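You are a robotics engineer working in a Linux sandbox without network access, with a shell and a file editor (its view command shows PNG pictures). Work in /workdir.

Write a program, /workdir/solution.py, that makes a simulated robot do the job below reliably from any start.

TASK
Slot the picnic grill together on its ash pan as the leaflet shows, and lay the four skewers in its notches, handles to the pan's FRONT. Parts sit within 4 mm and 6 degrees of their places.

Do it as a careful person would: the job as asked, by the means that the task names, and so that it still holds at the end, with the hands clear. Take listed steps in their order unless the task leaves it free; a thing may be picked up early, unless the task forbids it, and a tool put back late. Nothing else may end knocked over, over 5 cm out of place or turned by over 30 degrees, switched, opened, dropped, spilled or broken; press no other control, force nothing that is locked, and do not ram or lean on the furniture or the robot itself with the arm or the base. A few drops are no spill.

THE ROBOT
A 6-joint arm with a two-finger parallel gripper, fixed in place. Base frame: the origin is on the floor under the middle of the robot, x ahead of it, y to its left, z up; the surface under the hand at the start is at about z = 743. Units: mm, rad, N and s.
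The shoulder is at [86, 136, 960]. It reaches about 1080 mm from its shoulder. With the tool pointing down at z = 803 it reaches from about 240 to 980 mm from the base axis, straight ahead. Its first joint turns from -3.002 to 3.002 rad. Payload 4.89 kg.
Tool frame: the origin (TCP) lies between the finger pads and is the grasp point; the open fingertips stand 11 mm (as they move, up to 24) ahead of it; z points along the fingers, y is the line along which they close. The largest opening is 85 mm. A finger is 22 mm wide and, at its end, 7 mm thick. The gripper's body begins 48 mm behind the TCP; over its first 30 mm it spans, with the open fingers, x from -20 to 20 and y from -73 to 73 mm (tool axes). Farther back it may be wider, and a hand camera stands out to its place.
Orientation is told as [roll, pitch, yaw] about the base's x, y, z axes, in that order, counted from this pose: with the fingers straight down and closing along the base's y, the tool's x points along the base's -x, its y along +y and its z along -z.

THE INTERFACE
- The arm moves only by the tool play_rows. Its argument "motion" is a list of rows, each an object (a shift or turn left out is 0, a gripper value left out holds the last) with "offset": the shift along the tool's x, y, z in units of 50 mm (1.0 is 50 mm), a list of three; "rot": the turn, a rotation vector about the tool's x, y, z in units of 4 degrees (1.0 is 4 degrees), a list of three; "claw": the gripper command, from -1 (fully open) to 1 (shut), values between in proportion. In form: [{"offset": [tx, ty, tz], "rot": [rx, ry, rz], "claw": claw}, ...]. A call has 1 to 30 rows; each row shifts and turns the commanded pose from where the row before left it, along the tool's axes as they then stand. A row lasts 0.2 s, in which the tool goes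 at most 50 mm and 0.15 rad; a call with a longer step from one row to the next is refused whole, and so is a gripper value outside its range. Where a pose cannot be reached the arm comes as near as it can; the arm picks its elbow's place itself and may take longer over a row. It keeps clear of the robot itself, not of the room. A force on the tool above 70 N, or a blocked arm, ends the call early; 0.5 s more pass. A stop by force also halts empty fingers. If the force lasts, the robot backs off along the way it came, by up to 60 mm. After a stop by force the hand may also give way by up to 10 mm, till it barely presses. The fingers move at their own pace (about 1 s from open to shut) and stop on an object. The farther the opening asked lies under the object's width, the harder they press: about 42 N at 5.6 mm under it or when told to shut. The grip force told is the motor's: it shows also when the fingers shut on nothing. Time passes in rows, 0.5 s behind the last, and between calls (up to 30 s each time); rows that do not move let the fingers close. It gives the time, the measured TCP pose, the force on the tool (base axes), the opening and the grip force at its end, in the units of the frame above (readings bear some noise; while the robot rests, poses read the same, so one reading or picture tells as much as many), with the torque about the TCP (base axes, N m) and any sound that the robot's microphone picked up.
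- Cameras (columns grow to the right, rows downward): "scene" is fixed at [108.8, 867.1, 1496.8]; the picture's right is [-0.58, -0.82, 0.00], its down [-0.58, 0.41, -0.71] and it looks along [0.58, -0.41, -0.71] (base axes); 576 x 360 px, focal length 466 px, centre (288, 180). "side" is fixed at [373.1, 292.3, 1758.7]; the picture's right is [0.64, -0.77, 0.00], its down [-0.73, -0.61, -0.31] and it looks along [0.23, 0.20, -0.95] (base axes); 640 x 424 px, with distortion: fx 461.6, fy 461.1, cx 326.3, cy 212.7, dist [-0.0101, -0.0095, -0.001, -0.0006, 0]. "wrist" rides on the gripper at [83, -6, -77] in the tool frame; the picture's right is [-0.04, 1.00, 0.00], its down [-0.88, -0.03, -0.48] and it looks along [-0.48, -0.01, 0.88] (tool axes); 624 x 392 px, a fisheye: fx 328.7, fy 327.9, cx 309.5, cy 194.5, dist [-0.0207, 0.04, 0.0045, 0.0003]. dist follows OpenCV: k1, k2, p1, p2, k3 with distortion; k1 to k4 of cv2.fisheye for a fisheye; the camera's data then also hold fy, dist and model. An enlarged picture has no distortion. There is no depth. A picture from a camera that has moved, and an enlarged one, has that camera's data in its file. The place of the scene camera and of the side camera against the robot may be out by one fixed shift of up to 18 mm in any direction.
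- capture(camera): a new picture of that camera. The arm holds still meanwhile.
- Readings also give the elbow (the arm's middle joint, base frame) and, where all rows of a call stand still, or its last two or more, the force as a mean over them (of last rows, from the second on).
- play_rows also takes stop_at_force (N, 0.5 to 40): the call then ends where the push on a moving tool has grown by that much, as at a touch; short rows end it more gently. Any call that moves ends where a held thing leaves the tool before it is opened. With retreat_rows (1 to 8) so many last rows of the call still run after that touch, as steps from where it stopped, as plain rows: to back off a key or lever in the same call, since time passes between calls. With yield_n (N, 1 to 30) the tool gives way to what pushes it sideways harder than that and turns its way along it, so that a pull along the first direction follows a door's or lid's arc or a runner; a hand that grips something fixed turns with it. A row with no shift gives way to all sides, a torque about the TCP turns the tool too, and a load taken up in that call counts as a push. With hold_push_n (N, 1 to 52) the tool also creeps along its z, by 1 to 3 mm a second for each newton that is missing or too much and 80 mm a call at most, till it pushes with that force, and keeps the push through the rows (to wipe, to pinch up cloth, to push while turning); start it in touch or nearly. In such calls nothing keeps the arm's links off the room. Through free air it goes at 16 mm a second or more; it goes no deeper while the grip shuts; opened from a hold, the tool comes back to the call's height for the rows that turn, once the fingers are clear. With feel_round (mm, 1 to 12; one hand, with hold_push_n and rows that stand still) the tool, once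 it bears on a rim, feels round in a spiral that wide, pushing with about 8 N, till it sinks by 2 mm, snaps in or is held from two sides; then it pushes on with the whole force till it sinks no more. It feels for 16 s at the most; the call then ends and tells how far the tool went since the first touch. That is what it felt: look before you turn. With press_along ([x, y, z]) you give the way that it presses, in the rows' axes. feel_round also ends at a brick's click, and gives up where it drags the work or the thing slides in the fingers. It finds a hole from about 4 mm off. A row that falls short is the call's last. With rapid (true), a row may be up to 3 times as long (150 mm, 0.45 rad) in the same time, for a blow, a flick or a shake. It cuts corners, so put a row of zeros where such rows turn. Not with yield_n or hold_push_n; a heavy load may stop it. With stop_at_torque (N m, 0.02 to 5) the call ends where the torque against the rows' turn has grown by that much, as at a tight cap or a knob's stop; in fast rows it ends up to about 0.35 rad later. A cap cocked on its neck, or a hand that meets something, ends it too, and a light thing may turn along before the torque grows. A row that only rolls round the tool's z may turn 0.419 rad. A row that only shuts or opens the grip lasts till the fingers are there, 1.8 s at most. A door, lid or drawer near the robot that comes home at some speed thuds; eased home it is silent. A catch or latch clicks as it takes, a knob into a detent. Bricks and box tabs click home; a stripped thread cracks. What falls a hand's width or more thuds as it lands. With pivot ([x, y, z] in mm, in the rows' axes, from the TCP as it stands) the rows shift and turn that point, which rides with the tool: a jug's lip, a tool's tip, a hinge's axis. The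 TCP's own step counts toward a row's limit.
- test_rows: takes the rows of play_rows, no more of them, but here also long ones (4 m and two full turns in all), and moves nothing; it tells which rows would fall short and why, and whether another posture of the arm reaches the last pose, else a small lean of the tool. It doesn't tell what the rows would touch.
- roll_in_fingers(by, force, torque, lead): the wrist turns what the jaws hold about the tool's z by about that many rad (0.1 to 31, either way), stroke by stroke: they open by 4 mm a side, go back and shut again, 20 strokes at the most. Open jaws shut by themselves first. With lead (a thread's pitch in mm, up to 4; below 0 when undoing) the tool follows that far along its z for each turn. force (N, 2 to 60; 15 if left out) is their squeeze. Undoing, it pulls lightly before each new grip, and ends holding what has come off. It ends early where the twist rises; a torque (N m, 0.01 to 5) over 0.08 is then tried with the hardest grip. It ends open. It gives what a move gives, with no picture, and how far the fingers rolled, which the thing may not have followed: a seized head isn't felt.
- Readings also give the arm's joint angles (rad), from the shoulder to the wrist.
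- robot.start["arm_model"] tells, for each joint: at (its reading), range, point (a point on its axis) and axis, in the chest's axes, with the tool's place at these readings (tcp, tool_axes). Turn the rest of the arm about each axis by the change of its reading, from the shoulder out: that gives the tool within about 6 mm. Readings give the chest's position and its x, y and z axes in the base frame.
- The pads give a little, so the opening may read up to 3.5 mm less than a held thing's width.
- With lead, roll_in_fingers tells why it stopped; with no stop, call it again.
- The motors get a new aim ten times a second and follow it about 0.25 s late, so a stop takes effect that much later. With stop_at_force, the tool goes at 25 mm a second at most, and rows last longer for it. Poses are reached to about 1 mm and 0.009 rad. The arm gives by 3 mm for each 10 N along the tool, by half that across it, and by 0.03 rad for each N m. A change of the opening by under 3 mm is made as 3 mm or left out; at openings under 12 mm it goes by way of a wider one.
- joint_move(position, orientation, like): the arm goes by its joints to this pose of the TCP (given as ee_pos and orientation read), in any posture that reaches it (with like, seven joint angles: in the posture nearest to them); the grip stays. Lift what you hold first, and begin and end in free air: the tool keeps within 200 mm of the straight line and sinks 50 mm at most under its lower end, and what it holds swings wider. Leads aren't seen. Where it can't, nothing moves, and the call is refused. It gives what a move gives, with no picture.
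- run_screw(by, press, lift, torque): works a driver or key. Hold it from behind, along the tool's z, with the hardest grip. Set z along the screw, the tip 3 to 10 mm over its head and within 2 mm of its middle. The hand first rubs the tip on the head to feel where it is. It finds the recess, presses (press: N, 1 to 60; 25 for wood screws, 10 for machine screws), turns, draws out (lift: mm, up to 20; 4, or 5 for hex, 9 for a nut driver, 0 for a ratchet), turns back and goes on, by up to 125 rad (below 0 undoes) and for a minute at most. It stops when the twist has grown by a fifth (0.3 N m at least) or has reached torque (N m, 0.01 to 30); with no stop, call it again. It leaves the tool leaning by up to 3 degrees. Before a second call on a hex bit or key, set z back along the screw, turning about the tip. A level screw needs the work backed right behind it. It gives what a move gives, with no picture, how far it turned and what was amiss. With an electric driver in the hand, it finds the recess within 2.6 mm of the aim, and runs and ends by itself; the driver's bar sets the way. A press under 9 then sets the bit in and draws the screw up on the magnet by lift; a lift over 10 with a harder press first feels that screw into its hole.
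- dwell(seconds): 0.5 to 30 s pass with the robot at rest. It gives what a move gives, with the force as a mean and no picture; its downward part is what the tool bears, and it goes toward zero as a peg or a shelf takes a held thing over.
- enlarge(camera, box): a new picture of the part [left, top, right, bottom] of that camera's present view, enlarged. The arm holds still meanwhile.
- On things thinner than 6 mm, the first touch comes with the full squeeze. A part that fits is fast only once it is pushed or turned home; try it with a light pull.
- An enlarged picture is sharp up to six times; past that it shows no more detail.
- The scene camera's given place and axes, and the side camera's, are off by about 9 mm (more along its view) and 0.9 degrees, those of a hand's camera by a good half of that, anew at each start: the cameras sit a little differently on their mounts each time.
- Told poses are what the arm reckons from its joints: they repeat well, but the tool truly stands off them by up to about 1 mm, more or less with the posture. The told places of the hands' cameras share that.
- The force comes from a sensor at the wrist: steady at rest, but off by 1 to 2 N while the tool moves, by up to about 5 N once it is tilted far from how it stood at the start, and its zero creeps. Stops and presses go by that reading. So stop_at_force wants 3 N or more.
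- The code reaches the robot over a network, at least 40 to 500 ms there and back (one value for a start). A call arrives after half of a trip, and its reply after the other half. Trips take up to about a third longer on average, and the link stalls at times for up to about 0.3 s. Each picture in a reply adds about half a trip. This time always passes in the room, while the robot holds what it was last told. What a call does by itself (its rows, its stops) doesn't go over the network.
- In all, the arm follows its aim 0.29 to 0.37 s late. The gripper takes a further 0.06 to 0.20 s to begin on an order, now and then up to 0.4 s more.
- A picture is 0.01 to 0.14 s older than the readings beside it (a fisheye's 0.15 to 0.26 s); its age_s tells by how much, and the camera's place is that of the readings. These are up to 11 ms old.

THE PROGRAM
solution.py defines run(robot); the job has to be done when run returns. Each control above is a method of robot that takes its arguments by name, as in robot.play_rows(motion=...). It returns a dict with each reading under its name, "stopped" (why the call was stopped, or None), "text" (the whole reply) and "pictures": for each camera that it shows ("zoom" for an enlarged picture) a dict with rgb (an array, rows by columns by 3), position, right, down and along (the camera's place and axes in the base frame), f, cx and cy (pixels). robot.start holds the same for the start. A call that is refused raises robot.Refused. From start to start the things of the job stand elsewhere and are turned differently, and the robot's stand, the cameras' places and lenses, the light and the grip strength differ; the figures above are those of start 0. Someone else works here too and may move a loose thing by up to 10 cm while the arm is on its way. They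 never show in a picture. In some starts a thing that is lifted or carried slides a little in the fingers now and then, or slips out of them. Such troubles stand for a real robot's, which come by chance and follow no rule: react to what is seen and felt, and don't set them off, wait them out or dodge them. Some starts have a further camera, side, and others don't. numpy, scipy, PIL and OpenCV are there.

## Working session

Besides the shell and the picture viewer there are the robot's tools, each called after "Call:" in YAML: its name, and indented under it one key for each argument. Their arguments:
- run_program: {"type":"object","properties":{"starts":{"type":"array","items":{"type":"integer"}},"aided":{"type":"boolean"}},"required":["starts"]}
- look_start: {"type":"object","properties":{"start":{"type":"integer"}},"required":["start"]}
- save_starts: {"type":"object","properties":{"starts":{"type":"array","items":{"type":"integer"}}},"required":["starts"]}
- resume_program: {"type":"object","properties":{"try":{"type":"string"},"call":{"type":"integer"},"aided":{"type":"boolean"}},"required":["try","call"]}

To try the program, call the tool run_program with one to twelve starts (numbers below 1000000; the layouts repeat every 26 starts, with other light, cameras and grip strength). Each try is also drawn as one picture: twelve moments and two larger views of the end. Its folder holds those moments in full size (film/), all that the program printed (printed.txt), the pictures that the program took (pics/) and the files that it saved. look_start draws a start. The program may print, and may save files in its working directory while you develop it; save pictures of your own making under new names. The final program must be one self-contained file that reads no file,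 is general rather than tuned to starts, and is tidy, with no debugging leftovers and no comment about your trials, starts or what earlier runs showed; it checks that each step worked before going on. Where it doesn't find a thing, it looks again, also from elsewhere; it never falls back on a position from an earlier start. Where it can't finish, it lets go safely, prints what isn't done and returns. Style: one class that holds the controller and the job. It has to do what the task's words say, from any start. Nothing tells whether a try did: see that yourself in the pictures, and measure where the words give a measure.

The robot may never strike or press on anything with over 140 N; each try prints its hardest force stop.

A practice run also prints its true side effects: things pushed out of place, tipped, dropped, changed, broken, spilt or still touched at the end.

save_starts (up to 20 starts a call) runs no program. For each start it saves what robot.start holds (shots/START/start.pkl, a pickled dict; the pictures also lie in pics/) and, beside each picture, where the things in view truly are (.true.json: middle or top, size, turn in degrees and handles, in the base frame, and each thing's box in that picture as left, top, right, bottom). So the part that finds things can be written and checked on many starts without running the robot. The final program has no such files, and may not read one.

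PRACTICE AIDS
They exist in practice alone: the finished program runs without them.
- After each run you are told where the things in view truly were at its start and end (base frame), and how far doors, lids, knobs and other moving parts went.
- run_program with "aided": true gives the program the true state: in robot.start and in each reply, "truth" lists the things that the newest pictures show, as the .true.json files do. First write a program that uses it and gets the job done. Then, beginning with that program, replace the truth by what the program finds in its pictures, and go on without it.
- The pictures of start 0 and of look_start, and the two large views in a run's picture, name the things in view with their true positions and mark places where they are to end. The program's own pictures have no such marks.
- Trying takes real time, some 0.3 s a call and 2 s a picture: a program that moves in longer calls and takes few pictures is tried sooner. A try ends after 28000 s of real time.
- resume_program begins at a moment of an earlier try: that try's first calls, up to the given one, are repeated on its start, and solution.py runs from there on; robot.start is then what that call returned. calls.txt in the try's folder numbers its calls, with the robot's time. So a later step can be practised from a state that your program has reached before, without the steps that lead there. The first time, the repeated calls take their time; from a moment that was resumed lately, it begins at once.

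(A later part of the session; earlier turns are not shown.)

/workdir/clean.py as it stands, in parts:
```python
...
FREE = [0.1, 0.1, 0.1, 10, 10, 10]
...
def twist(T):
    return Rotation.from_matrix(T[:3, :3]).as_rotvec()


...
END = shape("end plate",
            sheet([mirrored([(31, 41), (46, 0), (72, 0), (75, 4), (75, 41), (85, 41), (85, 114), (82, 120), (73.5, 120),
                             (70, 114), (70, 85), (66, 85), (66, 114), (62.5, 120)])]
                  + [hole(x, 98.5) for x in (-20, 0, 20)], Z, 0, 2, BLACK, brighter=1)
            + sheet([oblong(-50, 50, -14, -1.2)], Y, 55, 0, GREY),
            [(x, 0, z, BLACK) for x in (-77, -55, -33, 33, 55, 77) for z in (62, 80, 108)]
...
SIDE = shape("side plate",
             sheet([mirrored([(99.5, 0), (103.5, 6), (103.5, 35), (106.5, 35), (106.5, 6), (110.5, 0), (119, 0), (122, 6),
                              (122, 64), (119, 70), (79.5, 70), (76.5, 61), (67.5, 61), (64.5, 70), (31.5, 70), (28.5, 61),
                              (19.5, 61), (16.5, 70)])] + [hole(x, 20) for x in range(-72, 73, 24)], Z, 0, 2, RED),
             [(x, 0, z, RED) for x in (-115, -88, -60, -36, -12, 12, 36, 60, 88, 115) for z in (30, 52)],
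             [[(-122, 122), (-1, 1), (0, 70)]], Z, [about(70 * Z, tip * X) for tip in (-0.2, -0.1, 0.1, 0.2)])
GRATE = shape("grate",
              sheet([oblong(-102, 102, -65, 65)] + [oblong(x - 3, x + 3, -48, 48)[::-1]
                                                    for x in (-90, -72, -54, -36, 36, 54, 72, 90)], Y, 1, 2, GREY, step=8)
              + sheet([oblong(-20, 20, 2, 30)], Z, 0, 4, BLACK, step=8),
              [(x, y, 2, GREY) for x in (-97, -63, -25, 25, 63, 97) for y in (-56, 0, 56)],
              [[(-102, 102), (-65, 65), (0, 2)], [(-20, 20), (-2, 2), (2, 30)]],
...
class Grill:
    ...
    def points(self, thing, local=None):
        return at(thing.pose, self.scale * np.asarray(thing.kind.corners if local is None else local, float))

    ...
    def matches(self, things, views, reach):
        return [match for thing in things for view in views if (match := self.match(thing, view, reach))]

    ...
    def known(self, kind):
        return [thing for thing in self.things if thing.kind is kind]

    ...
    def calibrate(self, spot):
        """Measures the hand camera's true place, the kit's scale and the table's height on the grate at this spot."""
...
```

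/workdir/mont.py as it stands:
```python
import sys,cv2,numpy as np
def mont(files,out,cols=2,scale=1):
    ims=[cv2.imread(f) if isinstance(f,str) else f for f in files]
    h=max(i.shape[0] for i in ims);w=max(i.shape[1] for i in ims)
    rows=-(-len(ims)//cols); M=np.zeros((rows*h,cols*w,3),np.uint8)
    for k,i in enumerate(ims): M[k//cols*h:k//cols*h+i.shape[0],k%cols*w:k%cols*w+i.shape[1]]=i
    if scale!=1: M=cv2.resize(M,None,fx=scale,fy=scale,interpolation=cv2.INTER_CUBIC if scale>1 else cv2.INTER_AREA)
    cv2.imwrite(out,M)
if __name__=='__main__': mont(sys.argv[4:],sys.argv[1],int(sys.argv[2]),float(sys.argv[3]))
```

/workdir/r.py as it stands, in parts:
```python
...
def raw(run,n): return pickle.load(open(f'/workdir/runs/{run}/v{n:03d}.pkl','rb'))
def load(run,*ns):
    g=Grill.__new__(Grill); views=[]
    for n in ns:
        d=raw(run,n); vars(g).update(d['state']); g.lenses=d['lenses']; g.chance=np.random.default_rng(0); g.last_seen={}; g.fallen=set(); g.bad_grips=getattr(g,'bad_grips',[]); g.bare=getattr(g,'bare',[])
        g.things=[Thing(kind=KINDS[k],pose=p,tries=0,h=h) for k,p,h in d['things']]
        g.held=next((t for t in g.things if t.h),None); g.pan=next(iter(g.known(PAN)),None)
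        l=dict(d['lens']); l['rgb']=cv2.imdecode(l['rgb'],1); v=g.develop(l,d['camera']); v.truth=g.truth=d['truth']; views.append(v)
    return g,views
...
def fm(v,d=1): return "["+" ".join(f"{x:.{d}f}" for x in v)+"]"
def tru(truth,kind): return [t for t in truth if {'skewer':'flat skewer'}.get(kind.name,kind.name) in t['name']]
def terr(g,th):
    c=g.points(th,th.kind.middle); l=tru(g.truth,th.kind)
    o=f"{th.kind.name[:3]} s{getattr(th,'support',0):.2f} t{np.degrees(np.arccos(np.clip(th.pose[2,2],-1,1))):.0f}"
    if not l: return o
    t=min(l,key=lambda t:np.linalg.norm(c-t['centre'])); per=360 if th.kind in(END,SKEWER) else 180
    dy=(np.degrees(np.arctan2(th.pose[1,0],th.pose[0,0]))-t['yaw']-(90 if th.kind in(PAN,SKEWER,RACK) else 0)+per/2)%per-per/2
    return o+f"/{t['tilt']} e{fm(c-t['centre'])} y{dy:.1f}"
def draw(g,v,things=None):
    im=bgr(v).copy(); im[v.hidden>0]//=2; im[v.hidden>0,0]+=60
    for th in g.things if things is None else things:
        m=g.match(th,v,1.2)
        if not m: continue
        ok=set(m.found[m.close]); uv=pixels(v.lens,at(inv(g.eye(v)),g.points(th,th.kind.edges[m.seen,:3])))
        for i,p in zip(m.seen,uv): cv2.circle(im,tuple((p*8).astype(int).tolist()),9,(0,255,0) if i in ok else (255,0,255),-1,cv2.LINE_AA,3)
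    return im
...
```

```bash
cd /workdir && sed -n '/^858#282/,/^1132#/p' runs/018_start25/log.txt | cut -c1-110; grep "confirm" runs/018_start25/log.txt | sed -n '/^11[4-9][0-9]#/,$p' | cut -c1-110 | head -32;  sed -n '/^1392#403/,/^15[0-9][0-9]#/p' runs/018_start0/log.txt | cut -c1-110
```

```text
858#282 ease_out [0.3 -8.9 0.4][0.2 -0.1 -8.2] 
859#283 strain [0.2 -0.5 -8.2][0.07 -0.05 -0.09][557.2 -63.3 769.2] 
867#287 strain [-10.5 -0.2 34.9][0.21 0.31 -0.05][557.2 -61.7 767.8] 
871#289 strain [-7.1 15.0 40.7][0.37 0.42 -0.08][557.6 -62.3 767.7] 
874#291 strain [-7.7 15.4 43.3][0.42 0.43 -0.09][557.8 -62.8 767.7] 
877#293 strain [-3.6 13.0 40.4][0.24 0.22 0.20][558.9 -64.9 767.9] 
910#295 strain [-4.0 10.6 41.9][0.14 0.31 0.38][559.9 -68.0 767.9] 
943#297 strain [-2.3 9.8 41.2][0.16 0.02 0.41][560.3 -70.7 768.0] 
976#299 strain [-0.7 8.9 40.6][0.15 0.10 0.29][560.5 -72.8 768.0] 
979#300 ease_out [0.0 -8.5 0.2][-1.3 0.6 -8.5] 
980#301 strain [-1.0 0.5 -8.4][0.05 0.05 0.10][557.3 -71.0 769.3] 
990#305 strain [-5.5 1.6 29.2][0.08 0.15 0.00][557.8 -61.0 768.3] 
994#307 strain [-7.2 15.4 40.8][0.33 0.23 0.00][558.1 -61.5 768.2] 
997#309 strain [-7.3 15.5 40.8][0.32 0.19 0.04][558.5 -62.1 768.0] 
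1000#311 strain [-7.9 15.7 43.3][0.31 0.23 0.11][558.7 -62.6 768.0] 
1032#313 strain [-3.4 11.0 39.5][0.15 0.22 0.28][560.0 -66.3 768.1] 
1065#315 strain [-2.3 9.7 41.3][0.14 0.00 0.30][560.6 -68.7 768.0] 
1098#317 strain [-0.7 9.0 40.8][0.15 0.27 0.37][560.8 -71.3 768.2] 
1105#319 !! ['stopped: the force on the tool passed its limit at 116 N (the readings are from after the stop);
1105#319 strain [-1.3 11.8 43.3][0.07 -0.14 -0.03][561.5 -73.2 767.7] 
1109#320 ease_out [4.0 -8.1 21.3][-0.5 0.3 -5.3] 
1110#321 strain [-0.3 -0.1 -5.1][-0.01 -0.05 -0.04][561.0 -70.5 790.2] 
1118#323 strain [-0.3 0.2 -5.3][-0.03 -0.05 -0.04][561.0 -69.8 826.4] 
1132#330 check_grip v63 gra s0.82 t14/14 e[-0.7 -1.3 -3.3] y0.1 G[-0.3 0.0 29.7] z[0.00 0.00 -1.00] 
1161#342 confirm v65 True ash s0.50 t0/0 e[-1.2 0.8 -2.1] y0.3  
1161#342 confirm v65 True gra s0.72 t0/0 e[-0.4 -1.6 -2.0] y0.4 seat[-1.4 -0.7 0.0] a0.4 
1220#364 confirm v76 True ske s0.43 t6/0 e[-0.6 -3.4 7.7] y2.4  
1281#385 confirm v81 True ash s0.55 t0/0 e[-1.1 1.4 -2.2] y0.2  
1291#389 confirm v83 True ske s0.69 t11/0 e[-0.7 0.1 -2.7] y-0.5  
1355#416 confirm v88 True ash s0.50 t0/0 e[-1.0 1.5 -2.2] y0.2  
1355#416 confirm v88 True ske s0.71 t0/0 e[-0.6 -2.2 0.3] y0.1 seat[0.0 -3.4 2.7] a0.2 
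1364#420 confirm v90 True ske s0.83 t0/0 e[-0.5 -0.2 -4.2] y-0.0 seat[0.2 -1.5 -1.8] a0.4 
1438#452 confirm v98 True ash s0.61 t0/0 e[-1.1 1.7 -2.2] y0.2  
1438#452 confirm v98 True ske s0.71 t0/0 e[-1.7 -1.6 0.2] y-0.4 seat[1.1 -3.3 2.6] a0.6 
1473#462 confirm v103 True ske s0.85 t0/0 e[-1.0 0.2 -3.2] y-0.4 seat[1.9 -1.5 -0.8] a0.7 
1528#488 confirm v108 True ash s0.52 t0/0 e[-0.9 1.4 -2.2] y0.3  
1528#488 confirm v108 True ske s0.71 t0/0 e[-1.2 -1.8 -0.2] y0.0 seat[1.4 -3.1 2.3] a0.4 
1538#492 confirm v110 True ske s0.67 t0/0 e[-0.6 -0.4 -2.5] y0.4  
1603#519 confirm v115 True ash s0.50 t0/0 e[-1.2 1.5 -2.2] y0.3  
1603#519 confirm v115 True ske s0.65 t0/0 e[-1.3 -1.7 -0.1] y0.0 seat[1.5 -3.0 2.3] a0.4 
1603#519 confirm v115 True ske s0.70 t0/0 e[-1.7 -1.2 0.0] y0.1 seat[0.2 -2.7 2.5] a0.2 
1612#523 confirm v117 True ske s0.83 t0/0 e[-1.1 -0.1 -3.7] y-0.0 seat[1.7 -1.4 -1.3] a0.5 
1667#549 confirm v122 True ash s0.53 t0/0 e[-1.1 1.6 -2.2] y0.2  
1667#549 confirm v122 True ske s0.74 t0/0 e[-1.6 -0.7 0.3] y-0.3 seat[-0.7 -2.6 2.8] a0.6 
1667#549 confirm v122 True ske s0.70 t0/0 e[-1.6 -1.2 0.3] y0.1 seat[0.2 -2.9 2.8] a0.2 
1677#553 confirm v124 True ske s0.84 t0/0 e[-1.0 0.4 -3.9] y0.1 seat[0.8 -1.3 -1.4] a0.2 
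1756#585 confirm v132 True ash s0.53 t0/0 e[-1.0 1.5 -2.2] y0.2  
1756#585 confirm v132 True ske s0.71 t0/0 e[-1.3 -1.7 0.1] y0.1 seat[1.3 -3.0 2.5] a0.3 
1756#585 confirm v132 True ske s0.74 t4/0 e[-1.4 -0.8 0.0] y-0.2 seat[-0.7 -2.5 2.5] a3.9 
1788#595 confirm v137 True ske s0.83 t0/0 e[-1.2 0.3 -3.5] y0.0 seat[1.4 -1.1 -1.0] a0.4 
1862#627 confirm v145 True ash s0.50 t0/0 e[-1.1 1.6 -2.2] y0.2  
1862#627 confirm v145 True ske s0.74 t0/0 e[-1.5 -1.5 0.5] y-0.1 seat[1.3 -3.1 3.0] a0.4 
1862#627 confirm v145 True ske s0.72 t4/0 e[-1.3 -1.6 0.4] y-0.3 seat[-0.5 -2.3 2.8] a4.0 
1895#637 confirm v150 True ske s0.84 t0/0 e[-1.2 0.6 -3.2] y-0.1 seat[1.6 -1.0 -0.7] a0.5 
1968#669 confirm v158 True ash s0.51 t0/0 e[-1.3 1.3 -2.2] y0.3  
1968#669 confirm v158 True ske s0.71 t0/0 e[-1.6 -1.5 -0.2] y-0.1 seat[0.4 -2.6 2.3] a0.4 
1392#403 ease_out [0.7 -13.3 2.0][-2.3 0.8 -12.3] 
1393#404 strain [-2.5 0.2 -11.4][-0.39 -0.28 0.06][702.1 38.8 781.3] 
1400#406 strain [-2.4 -0.3 -11.7][-0.50 -0.42 0.00][702.5 39.3 817.0] 
1408#409 strain [-8.4 -3.3 25.4][-0.10 0.38 0.04][701.8 46.6 778.0] 
1412#411 strain [-9.9 9.7 35.0][-0.07 -0.42 0.25][702.4 45.9 777.6] 
1415#413 strain [-9.8 12.4 39.5][-0.07 -0.04 0.32][703.2 45.1 777.7] 
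1417#415 strain [-8.7 14.5 41.4][-0.05 -0.40 0.43][703.5 44.3 777.6] 
1449#417 strain [-4.5 8.8 40.2][0.04 -0.12 0.58][705.6 40.5 777.7] 
1453#418 ease_out [1.1 -17.4 2.8][-0.8 0.2 -11.8] 
1454#419 strain [-1.4 -0.4 -11.0][-0.55 -0.25 0.00][702.3 34.7 782.1] 
1461#421 strain [-1.9 -0.4 -10.9][-0.53 -0.37 0.00][702.6 35.8 818.0] 
1470#424 strain [-9.7 1.1 22.2][-0.27 -0.54 0.12][702.2 45.7 778.0] 
1473#426 strain [-9.8 12.6 33.4][-0.05 0.12 0.19][703.0 44.7 777.8] 
1476#428 strain [-9.4 14.9 37.7][-0.16 0.30 0.29][703.7 44.0 777.7] 
1478#430 strain [-8.4 13.7 41.7][-0.01 0.35 0.34][704.1 43.4 777.6] 
1482#431 ease_out [1.3 -15.6 2.3][-1.5 0.2 -11.7] 
1483#432 strain [-2.0 -0.3 -10.8][-0.49 -0.25 0.00][702.5 36.6 781.6] 
1490#434 strain [-1.6 -0.5 -12.0][-0.51 -0.30 -0.01][702.9 37.7 817.2] 
1499#437 strain [-8.7 -0.3 23.9][-0.09 0.26 0.09][702.5 45.7 777.9] 
1502#439 strain [-9.6 11.9 33.7][-0.02 0.39 0.16][703.1 44.9 777.9] 
```

```bash
cd /workdir && python3 r.py 018_start25 14 15 16 59 60 66
```

```text
(no output)
```

View /workdir/pics/a.png

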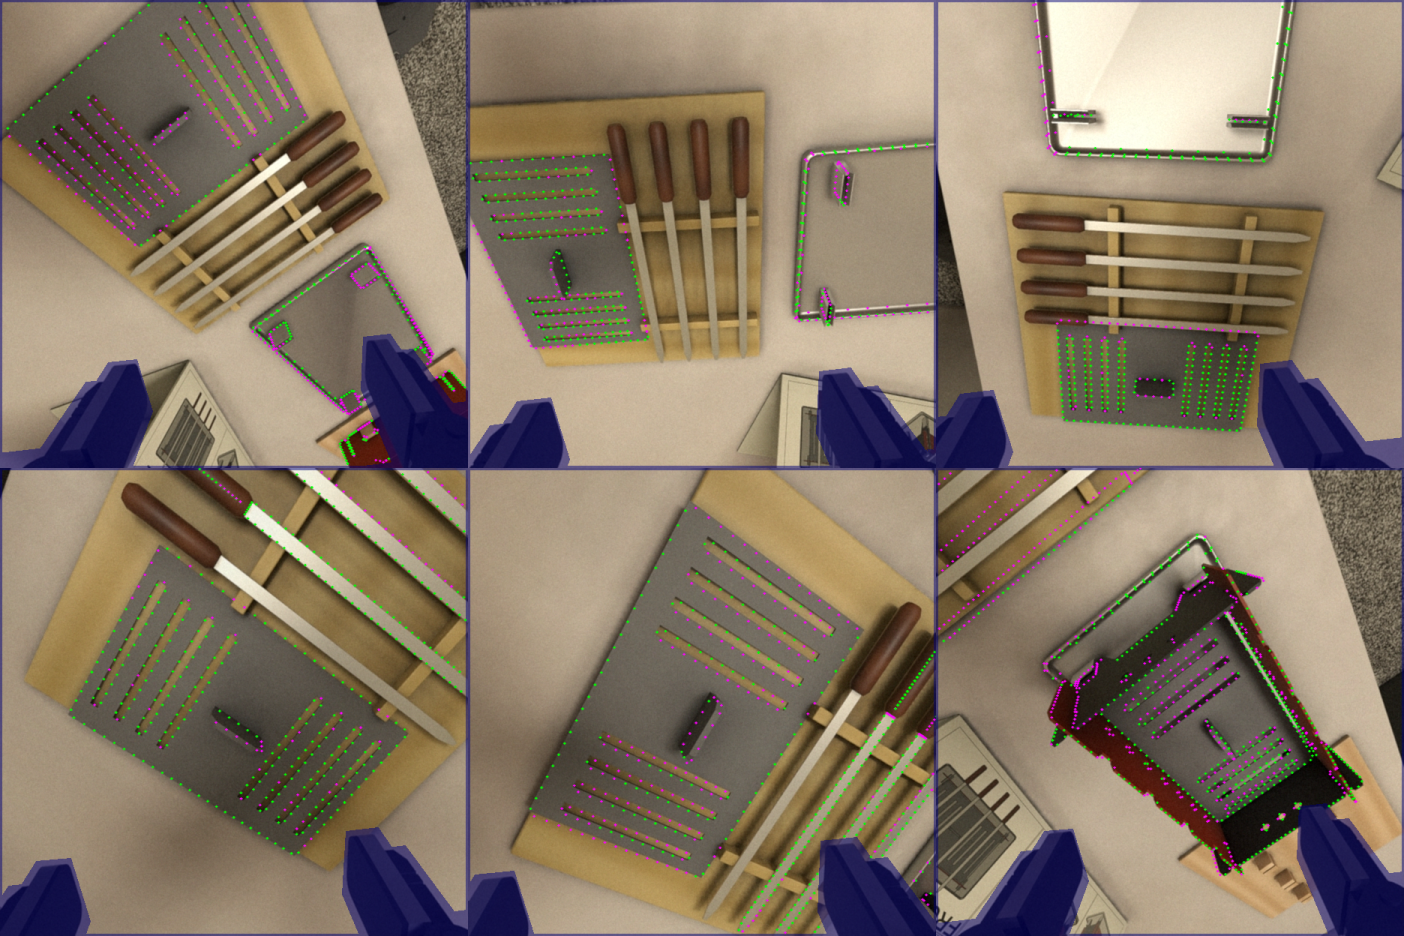

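```bash
cd /workdir && cat > t16.py <<'E'
from r import *
for run in ('018_start25','018_start0','018_start4','018_start22'):
    print(run,[(t['centre'],t['tilt'],t['yaw']) for n in (2,3,4,5,6,7,14) for t in tru(raw(run,n)['truth'],GRATE)])
E
python3 t16.py; grep -h calibrate runs/01[5-8]*/log.txt | cut -c7-90
```

```text
018_start25 [([557.0, -45.0, 758.0], 1, 1.0), ([557.0, -45.0, 758.0], 1, 1.0), ([557.0, -45.0, 758.0], 1, 1.0), ([557.0, -45.0, 758.0], 1, 1.0), ([557.0, -45.0, 758.0], 1, 1.0), ([557.0, -45.0, 758.0], 1, 1.0), ([557.0, -45.0, 758.0], 1, 1.0)]
018_start0 [([700.0, 70.0, 767.0], 1, 5.0), ([700.0, 70.0, 767.0], 1, 5.0), ([700.0, 70.0, 767.0], 1, 5.0), ([700.0, 70.0, 767.0], 1, 5.0), ([700.0, 70.0, 767.0], 1, 5.0), ([700.0, 70.0, 767.0], 1, 5.0), ([700.0, 70.0, 767.0], 1, 5.0)]
018_start4 [([648.0, -62.0, 757.0], 1, -4.0), ([648.0, -62.0, 757.0], 1, -4.0), ([648.0, -62.0, 757.0], 1, -4.0), ([648.0, -62.0, 757.0], 1, -4.0), ([648.0, -62.0, 757.0], 1, -4.0), ([648.0, -62.0, 757.0], 1, -4.0), ([648.0, -62.0, 757.0], 1, -4.0)]
018_start22 [([563.0, -46.0, 771.0], 1, -4.0), ([563.0, -46.0, 771.0], 1, -4.0), ([563.0, -46.0, 771.0], 1, -4.0), ([563.0, -46.0, 771.0], 1, -4.0), ([563.0, -46.0, 771.0], 1, -4.0), ([563.0, -46.0, 771.0], 1, -4.0), ([563.0, -46.0, 771.0], 1, -4.0)]
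calibrate True scale 1.048 table 741.6 gra s0.85 t1/1 e[0.1 -0.1 -0.8] y0.5[(1.048, 
calibrate True scale 0.985 table 738.0 gra s0.96 t0/0 e[-0.2 -0.1 0.1] y-0.0[(0.981,
calibrate True scale 0.949 table 738.0 gra s0.95 t0/0 e[-0.2 -1.1 -0.7] y-0.1[(0.948
calibrate True scale 1.061 table 732.1 gra s0.90 t1/1 e[0.4 -0.6 0.1] y-0.2[(1.063, 
calibrate True scale 1.025 table 737.6 gra s0.94 t0/0 e[-0.5 0.7 -0.3] y-0.2[(1.026,
calibrate True scale 1.046 table 745.8 gra s0.97 t0/0 e[0.4 -0.3 0.4] y-0.2[(1.044, 
calibrate True scale 1.028 table 741.1 gra s0.92 t0/0 e[-0.3 0.2 0.2] y0.3[(1.03, 74
calibrate True scale 1.079 table 736.2 gra s0.91 t0/0 e[0.3 -0.3 -0.5] y-0.4[(1.078,
calibrate True scale 0.993 table 749.9 gra s0.96 t0/0 e[-1.0 -0.4 0.3] y0.5[(0.993, 
calibrate True scale 0.970 table 740.2 gra s0.95 t0/0 e[-0.2 1.5 -0.0] y-0.2[(0.967,
calibrate True scale 1.025 table 747.4 gra s0.96 t0/0 e[0.0 -0.8 0.5] y0.1[(1.026, 7
calibrate True scale 1.039 table 732.9 gra s0.89 t2/1 e[0.4 -0.5 -0.7] y-0.4[(1.037,
calibrate True scale 0.982 table 738.5 gra s0.96 t0/0 e[-0.1 0.4 0.6] y0.1[(0.981, 7
calibrate True scale 0.954 table 738.3 gra s0.97 t0/0 e[-0.1 -0.6 -0.3] y0.2[(0.948,
calibrate True scale 1.018 table 731.2 gra s0.93 t0/0 e[-0.2 -0.4 0.1] y0.5[(1.015, 
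calibrate True scale 0.968 table 747.3 gra s0.95 t0/0 e[-0.0 0.3 0.1] y0.3[(0.967, 7
calibrate True scale 1.029 table 737.5 gra s0.96 t0/0 e[-0.2 0.6 -0.3] y-0.5[(1.026,
calibrate True scale 0.996 table 733.6 gra s0.95 t0/0 e[0.8 -0.2 -0.0] y-0.5[(0.996,
calibrate True scale 0.962 table 747.4 gra s0.96 t0/0 e[1.1 0.0 0.1] y0.2[(0.963, 74
calibrate True scale 0.979 table 742.9 gra s0.95 t0/0 e[0.2 -0.1 -0.1] y-0.2[(0.978,
calibrate True scale 0.963 table 734.8 gra s0.96 t0/0 e[0.5 0.2 0.4] y0.7[(0.963, 73
calibrate True scale 1.043 table 745.2 gra s0.96 t0/0 e[-0.4 0.3 -0.3] y-0.8[(1.044,
calibrate True scale 1.057 table 744.9 gra s0.96 t0/0 e[0.8 0.7 -0.3] y-0.3[(1.052, 
calibrate True scale 1.036 table 739.5 gra s0.97 t0/0 e[0.4 0.2 -0.1] y-0.1[(1.03, 7
calibrate True scale 1.019 table 731.1 gra s0.93 t0/0 e[-0.2 -0.4 0.0] y0.6[(1.015, 
calibrate True scale 0.968 table 747.6 gra s0.95 t0/0 e[-0.1 0.2 0.3] y0.2[(0.967, 7
calibrate True scale 1.057 table 744.8 gra s0.96 t0/0 e[0.8 0.4 -0.3] y-0.2[(1.052, 
calibrate True scale 1.014 table 731.1 gra s0.96 t0/0 e[-0.7 0.2 -0.0] y0.4[(1.011, 
calibrate True scale 1.010 table 733.8 gra s0.96 t0/0 e[0.2 0.4 -0.4] y0.6[(1.007, 7
calibrate True scale 0.971 table 740.2 gra s0.96 t0/0 e[0.5 -0.1 0.0] y0.1[(0.967, 7
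calibrate True scale 0.951 table 737.3 gra s0.96 t0/0 e[0.8 -1.0 -1.3] y0.3[(0.948, 
calibrate True scale 1.026 table 737.6 gra s0.95 t0/0 e[1.1 1.1 -0.3] y-0.5[(1.026, 
calibrate True scale 1.050 table 741.7 gra s0.84 t1/1 e[-0.5 -0.5 -0.6] y0.3[(1.048,
calibrate True scale 0.982 table 737.9 gra s0.96 t0/0 e[-0.1 -0.3 0.0] y-0.2[(0.981,
calibrate True scale 1.027 table 740.6 gra s0.93 t0/0 e[0.0 0.5 -0.3] y0.9[(1.03, 74
calibrate True scale 1.024 table 747.6 gra s0.91 t2/1 e[0.4 -0.4 0.7] y-0.4[(1.026, 
calibrate True scale 1.038 table 730.5 gra s0.86 t3/1 e[0.3 0.8 -3.1] y-0.4[(1.037, 
calibrate True scale 1.064 table 731.1 gra s0.88 t1/1 e[0.4 -0.0 -0.9] y-0.5[(1.063,
calibrate True scale 0.974 table 747.3 gra s0.95 t0/0 e[0.1 0.1 0.2] y0.3[(0.967, 74
calibrate True scale 1.008 table 734.3 gra s0.95 t0/0 e[0.1 0.5 -0.0] y0.6[(1.007, 7
```

```bash
cd /workdir && cat > t17.py <<'E'
from r import *
run=sys.argv[1]
g,v=load(run,4,5,6,7); g.things=[]
g.look=lambda *a,**k: v
f0=g.find
def find(*a,**k):
    r=f0(*a,**k); print([terr(g,t) for t in r]); return r
g.find=find
s0=g.solve
def solve(th,m,sl,cam=None,*a,**k):
    r=s0(th,m,sl,cam,*a,**k)
    if cam: print(terr(g,th[0]),round(g.scale,3),fm(g.camera_error['wrist'][:3,3]),fm(np.degrees(twist(g.camera_error['wrist'])),2),[int(x.close.sum()) for x in m],[len(x.seen) for x in m])
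    return r
g.solve=solve
print(g.calibrate(np.array([600,0,740])),terr(g,g.things[0]))
mont([draw(g,x) for x in v],'pics/a.png',2,1)
E
python3 t17.py 018_start25
```

```text
['gra s0.86 t2/1 e[-2.3 -6.9 7.1] y-0.3']
['gra s0.85 t3/1 e[-5.4 -0.8 -0.4] y-0.4']
['gra s0.84 t2/1 e[-5.8 2.2 -0.6] y-0.4']
['gra s0.82 t2/1 e[2.1 -5.2 -0.0] y-0.4']
gra s0.85 t2/1 e[0.3 0.8 -3.2] y-0.4 1.038 [3.8 -2.6 -7.9] [0.07 0.39 0.18] [261, 262, 259, 251] [306, 306, 300, 304]
gra s0.85 t3/1 e[0.4 0.8 -3.2] y-0.4 1.04 [4.1 -2.6 -8.3] [0.07 0.34 0.12] [256, 251, 246, 237] [305, 306, 300, 304]
gra s0.85 t2/1 e[0.3 0.8 -3.3] y-0.4 1.04 [4.0 -2.6 -8.2] [0.07 0.34 0.13] [264, 255, 255, 240] [305, 306, 300, 304]
gra s0.85 t2/1 e[0.3 0.8 -3.1] y-0.4 1.038 [4.2 -2.5 -8.0] [0.07 0.29 0.09] [263, 256, 258, 247] [305, 306, 300, 304]
True gra s0.86 t2/1 e[0.3 0.8 -3.1] y-0.4
```

View /workdir/pics/a.png

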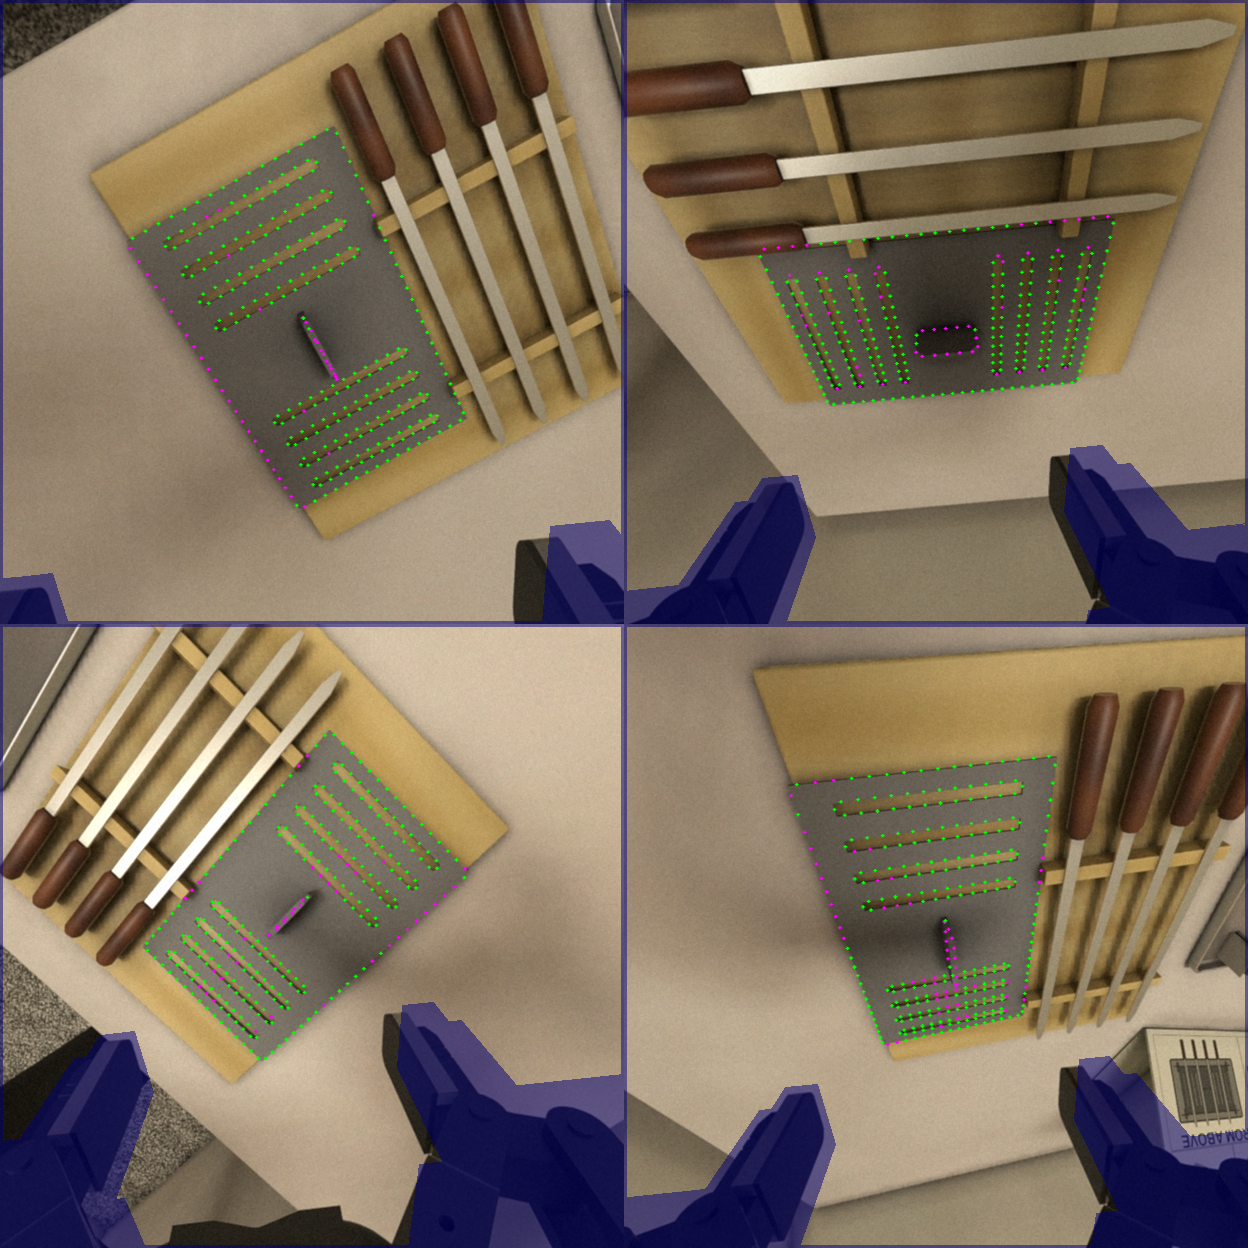

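```bash
cd /workdir && cat > t18.py <<'E'
from r import *
def errs(g,things):
    return np.mean([g.points(t,t.kind.middle)-min(tru(g.truth,t.kind),key=lambda q:np.linalg.norm(g.points(t,t.kind.middle)-q['centre']))['centre'] for t in things],0)
R=[]
for d in sorted(glob.glob('runs/01[678]_*')):
    run=d[5:]
    try:
        g,v=load(run,4,5,6,7,11,12,13,14)
    except Exception: continue
    plates=g.known(END)+g.known(SIDE); grate=g.known(GRATE); g.truth=sum((x.truth for x in v),[])
    if len(plates)<4: continue
    z0=[t['foot_top_z'][0] for t in g.truth if 'ash' in t['name']][0]
    a=[errs(g,g.known(SIDE)),errs(g,grate)]; t0=g.table-z0; moved=0.0
    for reach in (2,1.5):
        moved=g.solve(grate+plates,g.matches(grate,v[:4],reach)+g.matches(plates,v[4:7],reach),FREE,'wrist',moved,0.8)
    b=[errs(g,g.known(SIDE)),errs(g,grate)]
    R.append(np.r_[a[0],a[1],b[0],b[1]]); print(run,*map(fm,a),'->',*map(fm,b))
print(np.sqrt((np.array(R)**2).mean(0)).round(2))
E
python3 t18.py
```

```text
016_start53 [0.2 -0.1 0.1] [-0.1 0.4 0.6] -> [-0.1 -0.1 -0.7] [-0.2 0.5 0.1]
016_start55 [0.5 -0.7 0.2] [-0.1 -0.6 -0.3] -> [0.3 -0.8 0.4] [-0.3 -0.7 0.1]
016_start57 [0.2 0.3 -0.7] [-0.2 -0.4 0.1] -> [0.1 0.3 -1.2] [-0.3 -0.4 0.0]
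016_start58 [-0.5 0.6 -0.3] [-0.0 0.3 0.1] -> [-0.6 0.6 -0.4] [-0.1 0.3 0.1]
016_start59 [-0.4 -0.7 0.4] [-0.2 0.6 -0.3] -> [-0.3 -0.6 0.4] [-0.2 0.6 -0.3]
016_start60 [0.5 0.4 -0.0] [0.8 -0.2 -0.0] -> [0.6 0.6 -0.1] [0.9 -0.2 -0.2]
016_start61 [-0.8 0.4 -0.2] [1.1 0.0 0.1] -> [-0.3 0.6 -0.1] [1.0 0.0 0.2]
016_start62 [-0.0 -0.7 0.3] [0.2 -0.1 -0.1] -> [-0.0 -0.5 -0.1] [0.2 0.0 -0.0]
016_start63 [0.3 1.7 -0.2] [0.5 0.2 0.4] -> [-0.1 1.4 -0.6] [0.4 0.1 0.3]
016_start64 [-1.5 0.6 -0.7] [-0.4 0.3 -0.3] -> [-1.2 0.7 -1.0] [-0.2 0.4 -0.6]
016_start67 [0.2 -0.2 -0.5] [0.8 0.7 -0.3] -> [0.3 -0.2 -0.1] [0.6 0.6 0.3]
016_start68 [-0.5 0.8 -0.6] [0.4 0.2 -0.1] -> [-0.6 0.8 -0.4] [0.3 0.1 0.2]
017_start57 [0.0 0.2 -0.6] [-0.2 -0.4 0.0] -> [-0.1 0.1 -1.1] [-0.5 -0.5 -0.0]
017_start58 [-0.5 0.5 0.2] [-0.1 0.2 0.3] -> [-0.7 0.5 -0.2] [-0.1 0.3 0.0]
017_start67 [0.0 -0.2 -0.3] [0.8 0.4 -0.3] -> [-0.0 -0.1 -0.5] [0.6 0.5 -0.2]
017_start72 [-0.5 -0.0 0.1] [-0.7 0.2 -0.0] -> [-0.5 0.1 0.1] [-0.8 0.2 0.3]
017_start73 [0.7 0.4 -0.4] [0.2 0.4 -0.4] -> [0.5 0.4 -0.6] [0.1 0.5 -0.5]
017_start75 [0.5 0.1 -0.6] [0.5 -0.1 0.0] -> [0.7 0.3 -0.5] [0.4 -0.1 0.5]
017_start81 [1.2 0.0 -1.6] [0.8 -1.0 -1.3] -> [1.2 -0.1 -1.5] [0.7 -1.1 -0.9]
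017_start85 [0.4 0.8 -0.4] [1.1 1.1 -0.3] -> [0.6 0.8 0.0] [1.2 1.0 -0.0]
018_start0 [-0.5 -0.3 -1.3] [-0.5 -0.5 -0.6] -> [-0.5 -0.3 -0.9] [-0.7 -0.7 0.0]
018_start1 [-0.2 0.5 0.3] [-0.1 -0.3 0.0] -> [-0.4 0.5 -0.1] [-0.1 -0.2 -0.2]
018_start14 [0.9 0.2 -0.5] [0.0 0.5 -0.3] -> [0.3 0.1 -0.6] [-0.1 0.3 -0.2]
018_start22 [-0.0 0.1 -0.1] [0.4 -0.4 0.7] -> [-0.0 0.2 -0.2] [0.4 -0.3 0.6]
018_start25 [-0.2 -0.1 -3.2] [0.3 0.8 -3.1] -> [-0.1 -0.4 -1.3] [-0.3 0.0 -0.8]
018_start4 [-0.3 0.1 -0.5] [0.4 -0.0 -0.9] -> [-0.2 0.1 -0.7] [0.4 -0.0 -1.0]
018_start58 [-0.4 0.4 0.3] [0.1 0.1 0.2] -> [-0.7 0.4 -0.4] [-0.1 0.3 -0.3]
018_start73 [0.6 0.3 -0.4] [0.1 0.5 -0.0] -> [0.4 0.3 -1.1] [0.1 0.6 -0.7]
[0.56 0.53 0.82 0.5  0.48 0.72 0.52 0.52 0.68 0.51 0.48 0.41]
```

```bash
cd /workdir && sed -n '/^1[0-9][0-9]#/,/^300#/p' runs/018_start0/log.txt | sed -n '4,34p' | cut -c1-150; sed -n '/^141#/,/^160#/p' runs/018_start1/log.txt | cut -c1-150;  sed -n '/^354#/,/^400#/p' runs/018_start14/log.txt | head -12 | cut -c1-150
```

```text
116#51 enlist v24 side True [5.5 3.3 16.9] [-0.4 0.5 0.0] 
116#51 effort 1.3 
116#51 effort 1.3 
116#51 effort 1.5 
116#51 effort 1.5 
127#55 confirm v26 True end s0.80 t5/5 e[-0.6 -0.4 -0.1] y0.5  
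145#62 take end plate True cost 7.0 G[30 0 119] z[-0.78 0.00 -0.62] to 0.04 open 26 spare 8 off[-0.0 0.1 -0.7] w2.0 g36.2 F[2.9 0.5 2.8] 
146#63 strain [0.0 0.1 0.3][0.07 -0.21 0.04][593.1 848.1 871.0] 
149#65 strain [1.6 -0.0 0.4][-0.13 0.09 -0.04][591.2 849.9 871.2] 
151#67 strain [-1.0 -0.1 -0.5][-0.05 -0.18 -0.08][592.7 848.3 870.9] 
153#69 strain [0.5 0.2 0.5][0.10 0.25 -0.01][591.3 849.6 870.8] 
155#71 strain [1.6 0.1 2.8][-0.01 0.12 -0.02][589.8 851.4 871.3] 
158#73 strain [0.4 1.1 1.3][-0.23 0.26 -0.18][591.3 850.0 870.7] 
165#75 strain [0.1 0.5 -4.4][-0.07 0.00 -0.14][591.8 851.7 906.0] 
178#80 check_grip v28 end s0.83 t1/1 e[-1.4 0.1 -0.2] y-0.3 G[30.4 0.0 119.4] z[-0.78 0.00 -0.62] 
186#83 put True left[0.1 -0.2 0.4] F[3.6 0.7 -0.2] held True 
200#91 confirm v30 True ash s0.60 t0/0 e[-0.4 -0.1 -1.6] y-0.6  
200#91 confirm v30 True end s0.61 t1/1 e[-0.8 -0.3 -2.2] y-0.3 seat[-0.6 0.1 -0.7] a1.1 
211#95 confirm v32 True end s0.78 t5/5 e[-0.8 -0.8 -0.8] y0.4  
233#103 take end plate True cost 5.5 G[10 0 98] z[-0.18 0.00 -0.98] to -0.09 open 61 spare 10 off[-0.1 0.0 1.1] w2.0 g36.8 F[0.5 -0.0 0.2] 
234#104 strain [0.0 0.8 -0.4][-0.12 -0.07 -0.02][624.1 768.9 847.5] 
236#106 strain [0.9 0.2 -0.3][-0.16 0.35 0.02][622.4 769.8 847.3] 
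238#108 strain [2.2 -0.8 1.3][-0.10 0.25 0.06][621.1 771.3 848.1] 
241#110 strain [0.3 0.2 -0.6][-0.10 -0.05 -0.03][622.1 770.2 847.4] 
244#112 strain [1.8 0.2 1.2][-0.13 0.27 0.02][621.4 771.0 848.0] 
246#114 strain [1.8 0.8 2.4][0.00 0.32 -0.03][620.5 773.2 848.0] 
254#116 strain [0.8 0.4 -4.3][-0.03 0.01 -0.01][620.4 768.8 882.0] 
272#121 check_grip v34 end s0.79 t1/1 e[-1.8 0.3 -0.0] y0.2 G[11.6 0.0 96.0] z[-0.20 0.00 -0.98] 
279#124 put True left[0.3 -0.4 0.8] F[-1.6 -0.1 -3.1] held True 
293#132 confirm v36 True ash s0.59 t0/0 e[0.0 0.7 -1.6] y0.3  
293#132 confirm v36 True end s0.57 t1/0 e[0.1 0.6 -2.7] y0.6 seat[1.1 0.2 -1.3] a0.7 
141#59 take end plate True cost 9.1 G[-40 0 111] z[0.51 0.00 -0.86] to 0.09 open 31 spare 6 off[1.0 -0.6 -2.0] w2.7 g22.9 F[0.1 3.6 1.7] 
142#60 strain [-0.1 6.6 1.6][-0.57 -0.01 0.08][542.4 853.2 857.7] 
144#62 strain [-3.1 -0.8 -0.1][-0.45 -0.09 0.29][543.4 853.8 857.8] 
147#64 strain [0.6 6.1 0.9][-0.49 0.23 0.13][543.0 852.4 857.9] 
149#66 strain [-2.9 -2.6 -0.0][-0.47 -0.20 0.27][544.1 853.3 858.0] 
151#68 strain [2.2 5.5 0.8][-0.61 0.11 0.05][543.3 852.5 857.8] 
154#70 strain [-0.5 -0.7 -0.2][-0.48 -0.10 0.28][544.1 853.3 857.8] 
157#72 strain [0.2 2.8 -1.6][-0.37 -0.04 0.30][544.0 852.9 858.2] 
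158#73 !! ['out of reach, approached as far as the arm can: row 1 (row 1: joint 3 at its end (1 is at the shoulder); short'] [543.8, 852.8, 858.0]
159#74 strain [0.8 4.0 -0.9][-0.32 -0.12 0.33][543.7 852.8 857.9] 
160#75 !! ['out of reach, approached as far as the arm can: row 1 (row 1: joint 3 at its end (1 is at the shoulder); short'] [543.5, 852.4, 857.8]
354#172 take end plate True cost 4.6 G[-10 0 116] z[0.66 0.00 -0.75] to 0.09 open 31 spare 8 off[0.2 0.5 -1.4] w3.2 g21.1 F[-1.9 4.2 0.4] 
355#173 strain [2.7 8.2 0.8][-0.54 0.16 -0.12][717.8 739.7 866.1] 
358#175 strain [-3.0 -4.1 0.9][-0.54 0.08 0.09][719.7 740.1 866.1] 
361#177 strain [4.2 6.9 1.4][-0.52 0.17 -0.12][719.0 739.0 866.0] 
363#179 strain [-2.8 -4.1 2.0][-0.60 -0.01 0.05][719.9 739.9 866.3] 
366#181 strain [4.7 4.5 1.6][-0.57 0.23 -0.10][719.7 738.8 866.1] 
369#183 strain [-2.0 -4.3 1.2][-0.55 0.12 0.12][720.1 740.2 866.1] 
376#185 strain [0.4 0.1 -3.4][0.01 0.04 -0.01][719.2 739.8 899.3] 
390#190 check_grip v35 end s0.82 t0/1 e[0.8 0.2 1.7] y-0.0 G[-10.6 0.0 114.4] z[0.66 0.00 -0.76] 
398#193 put True left[0.9 0.1 2.5] F[-2.7 -0.1 -1.8] held True 
413#201 confirm v37 True ash s0.70 t0/0 e[-0.1 -0.7 -0.8] y0.2  
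413#201 confirm v37 True end s0.71 t1/0 e[-1.3 0.4 -2.0] y0.0 seat[0.4 0.7 -1.3] a0.6 
```

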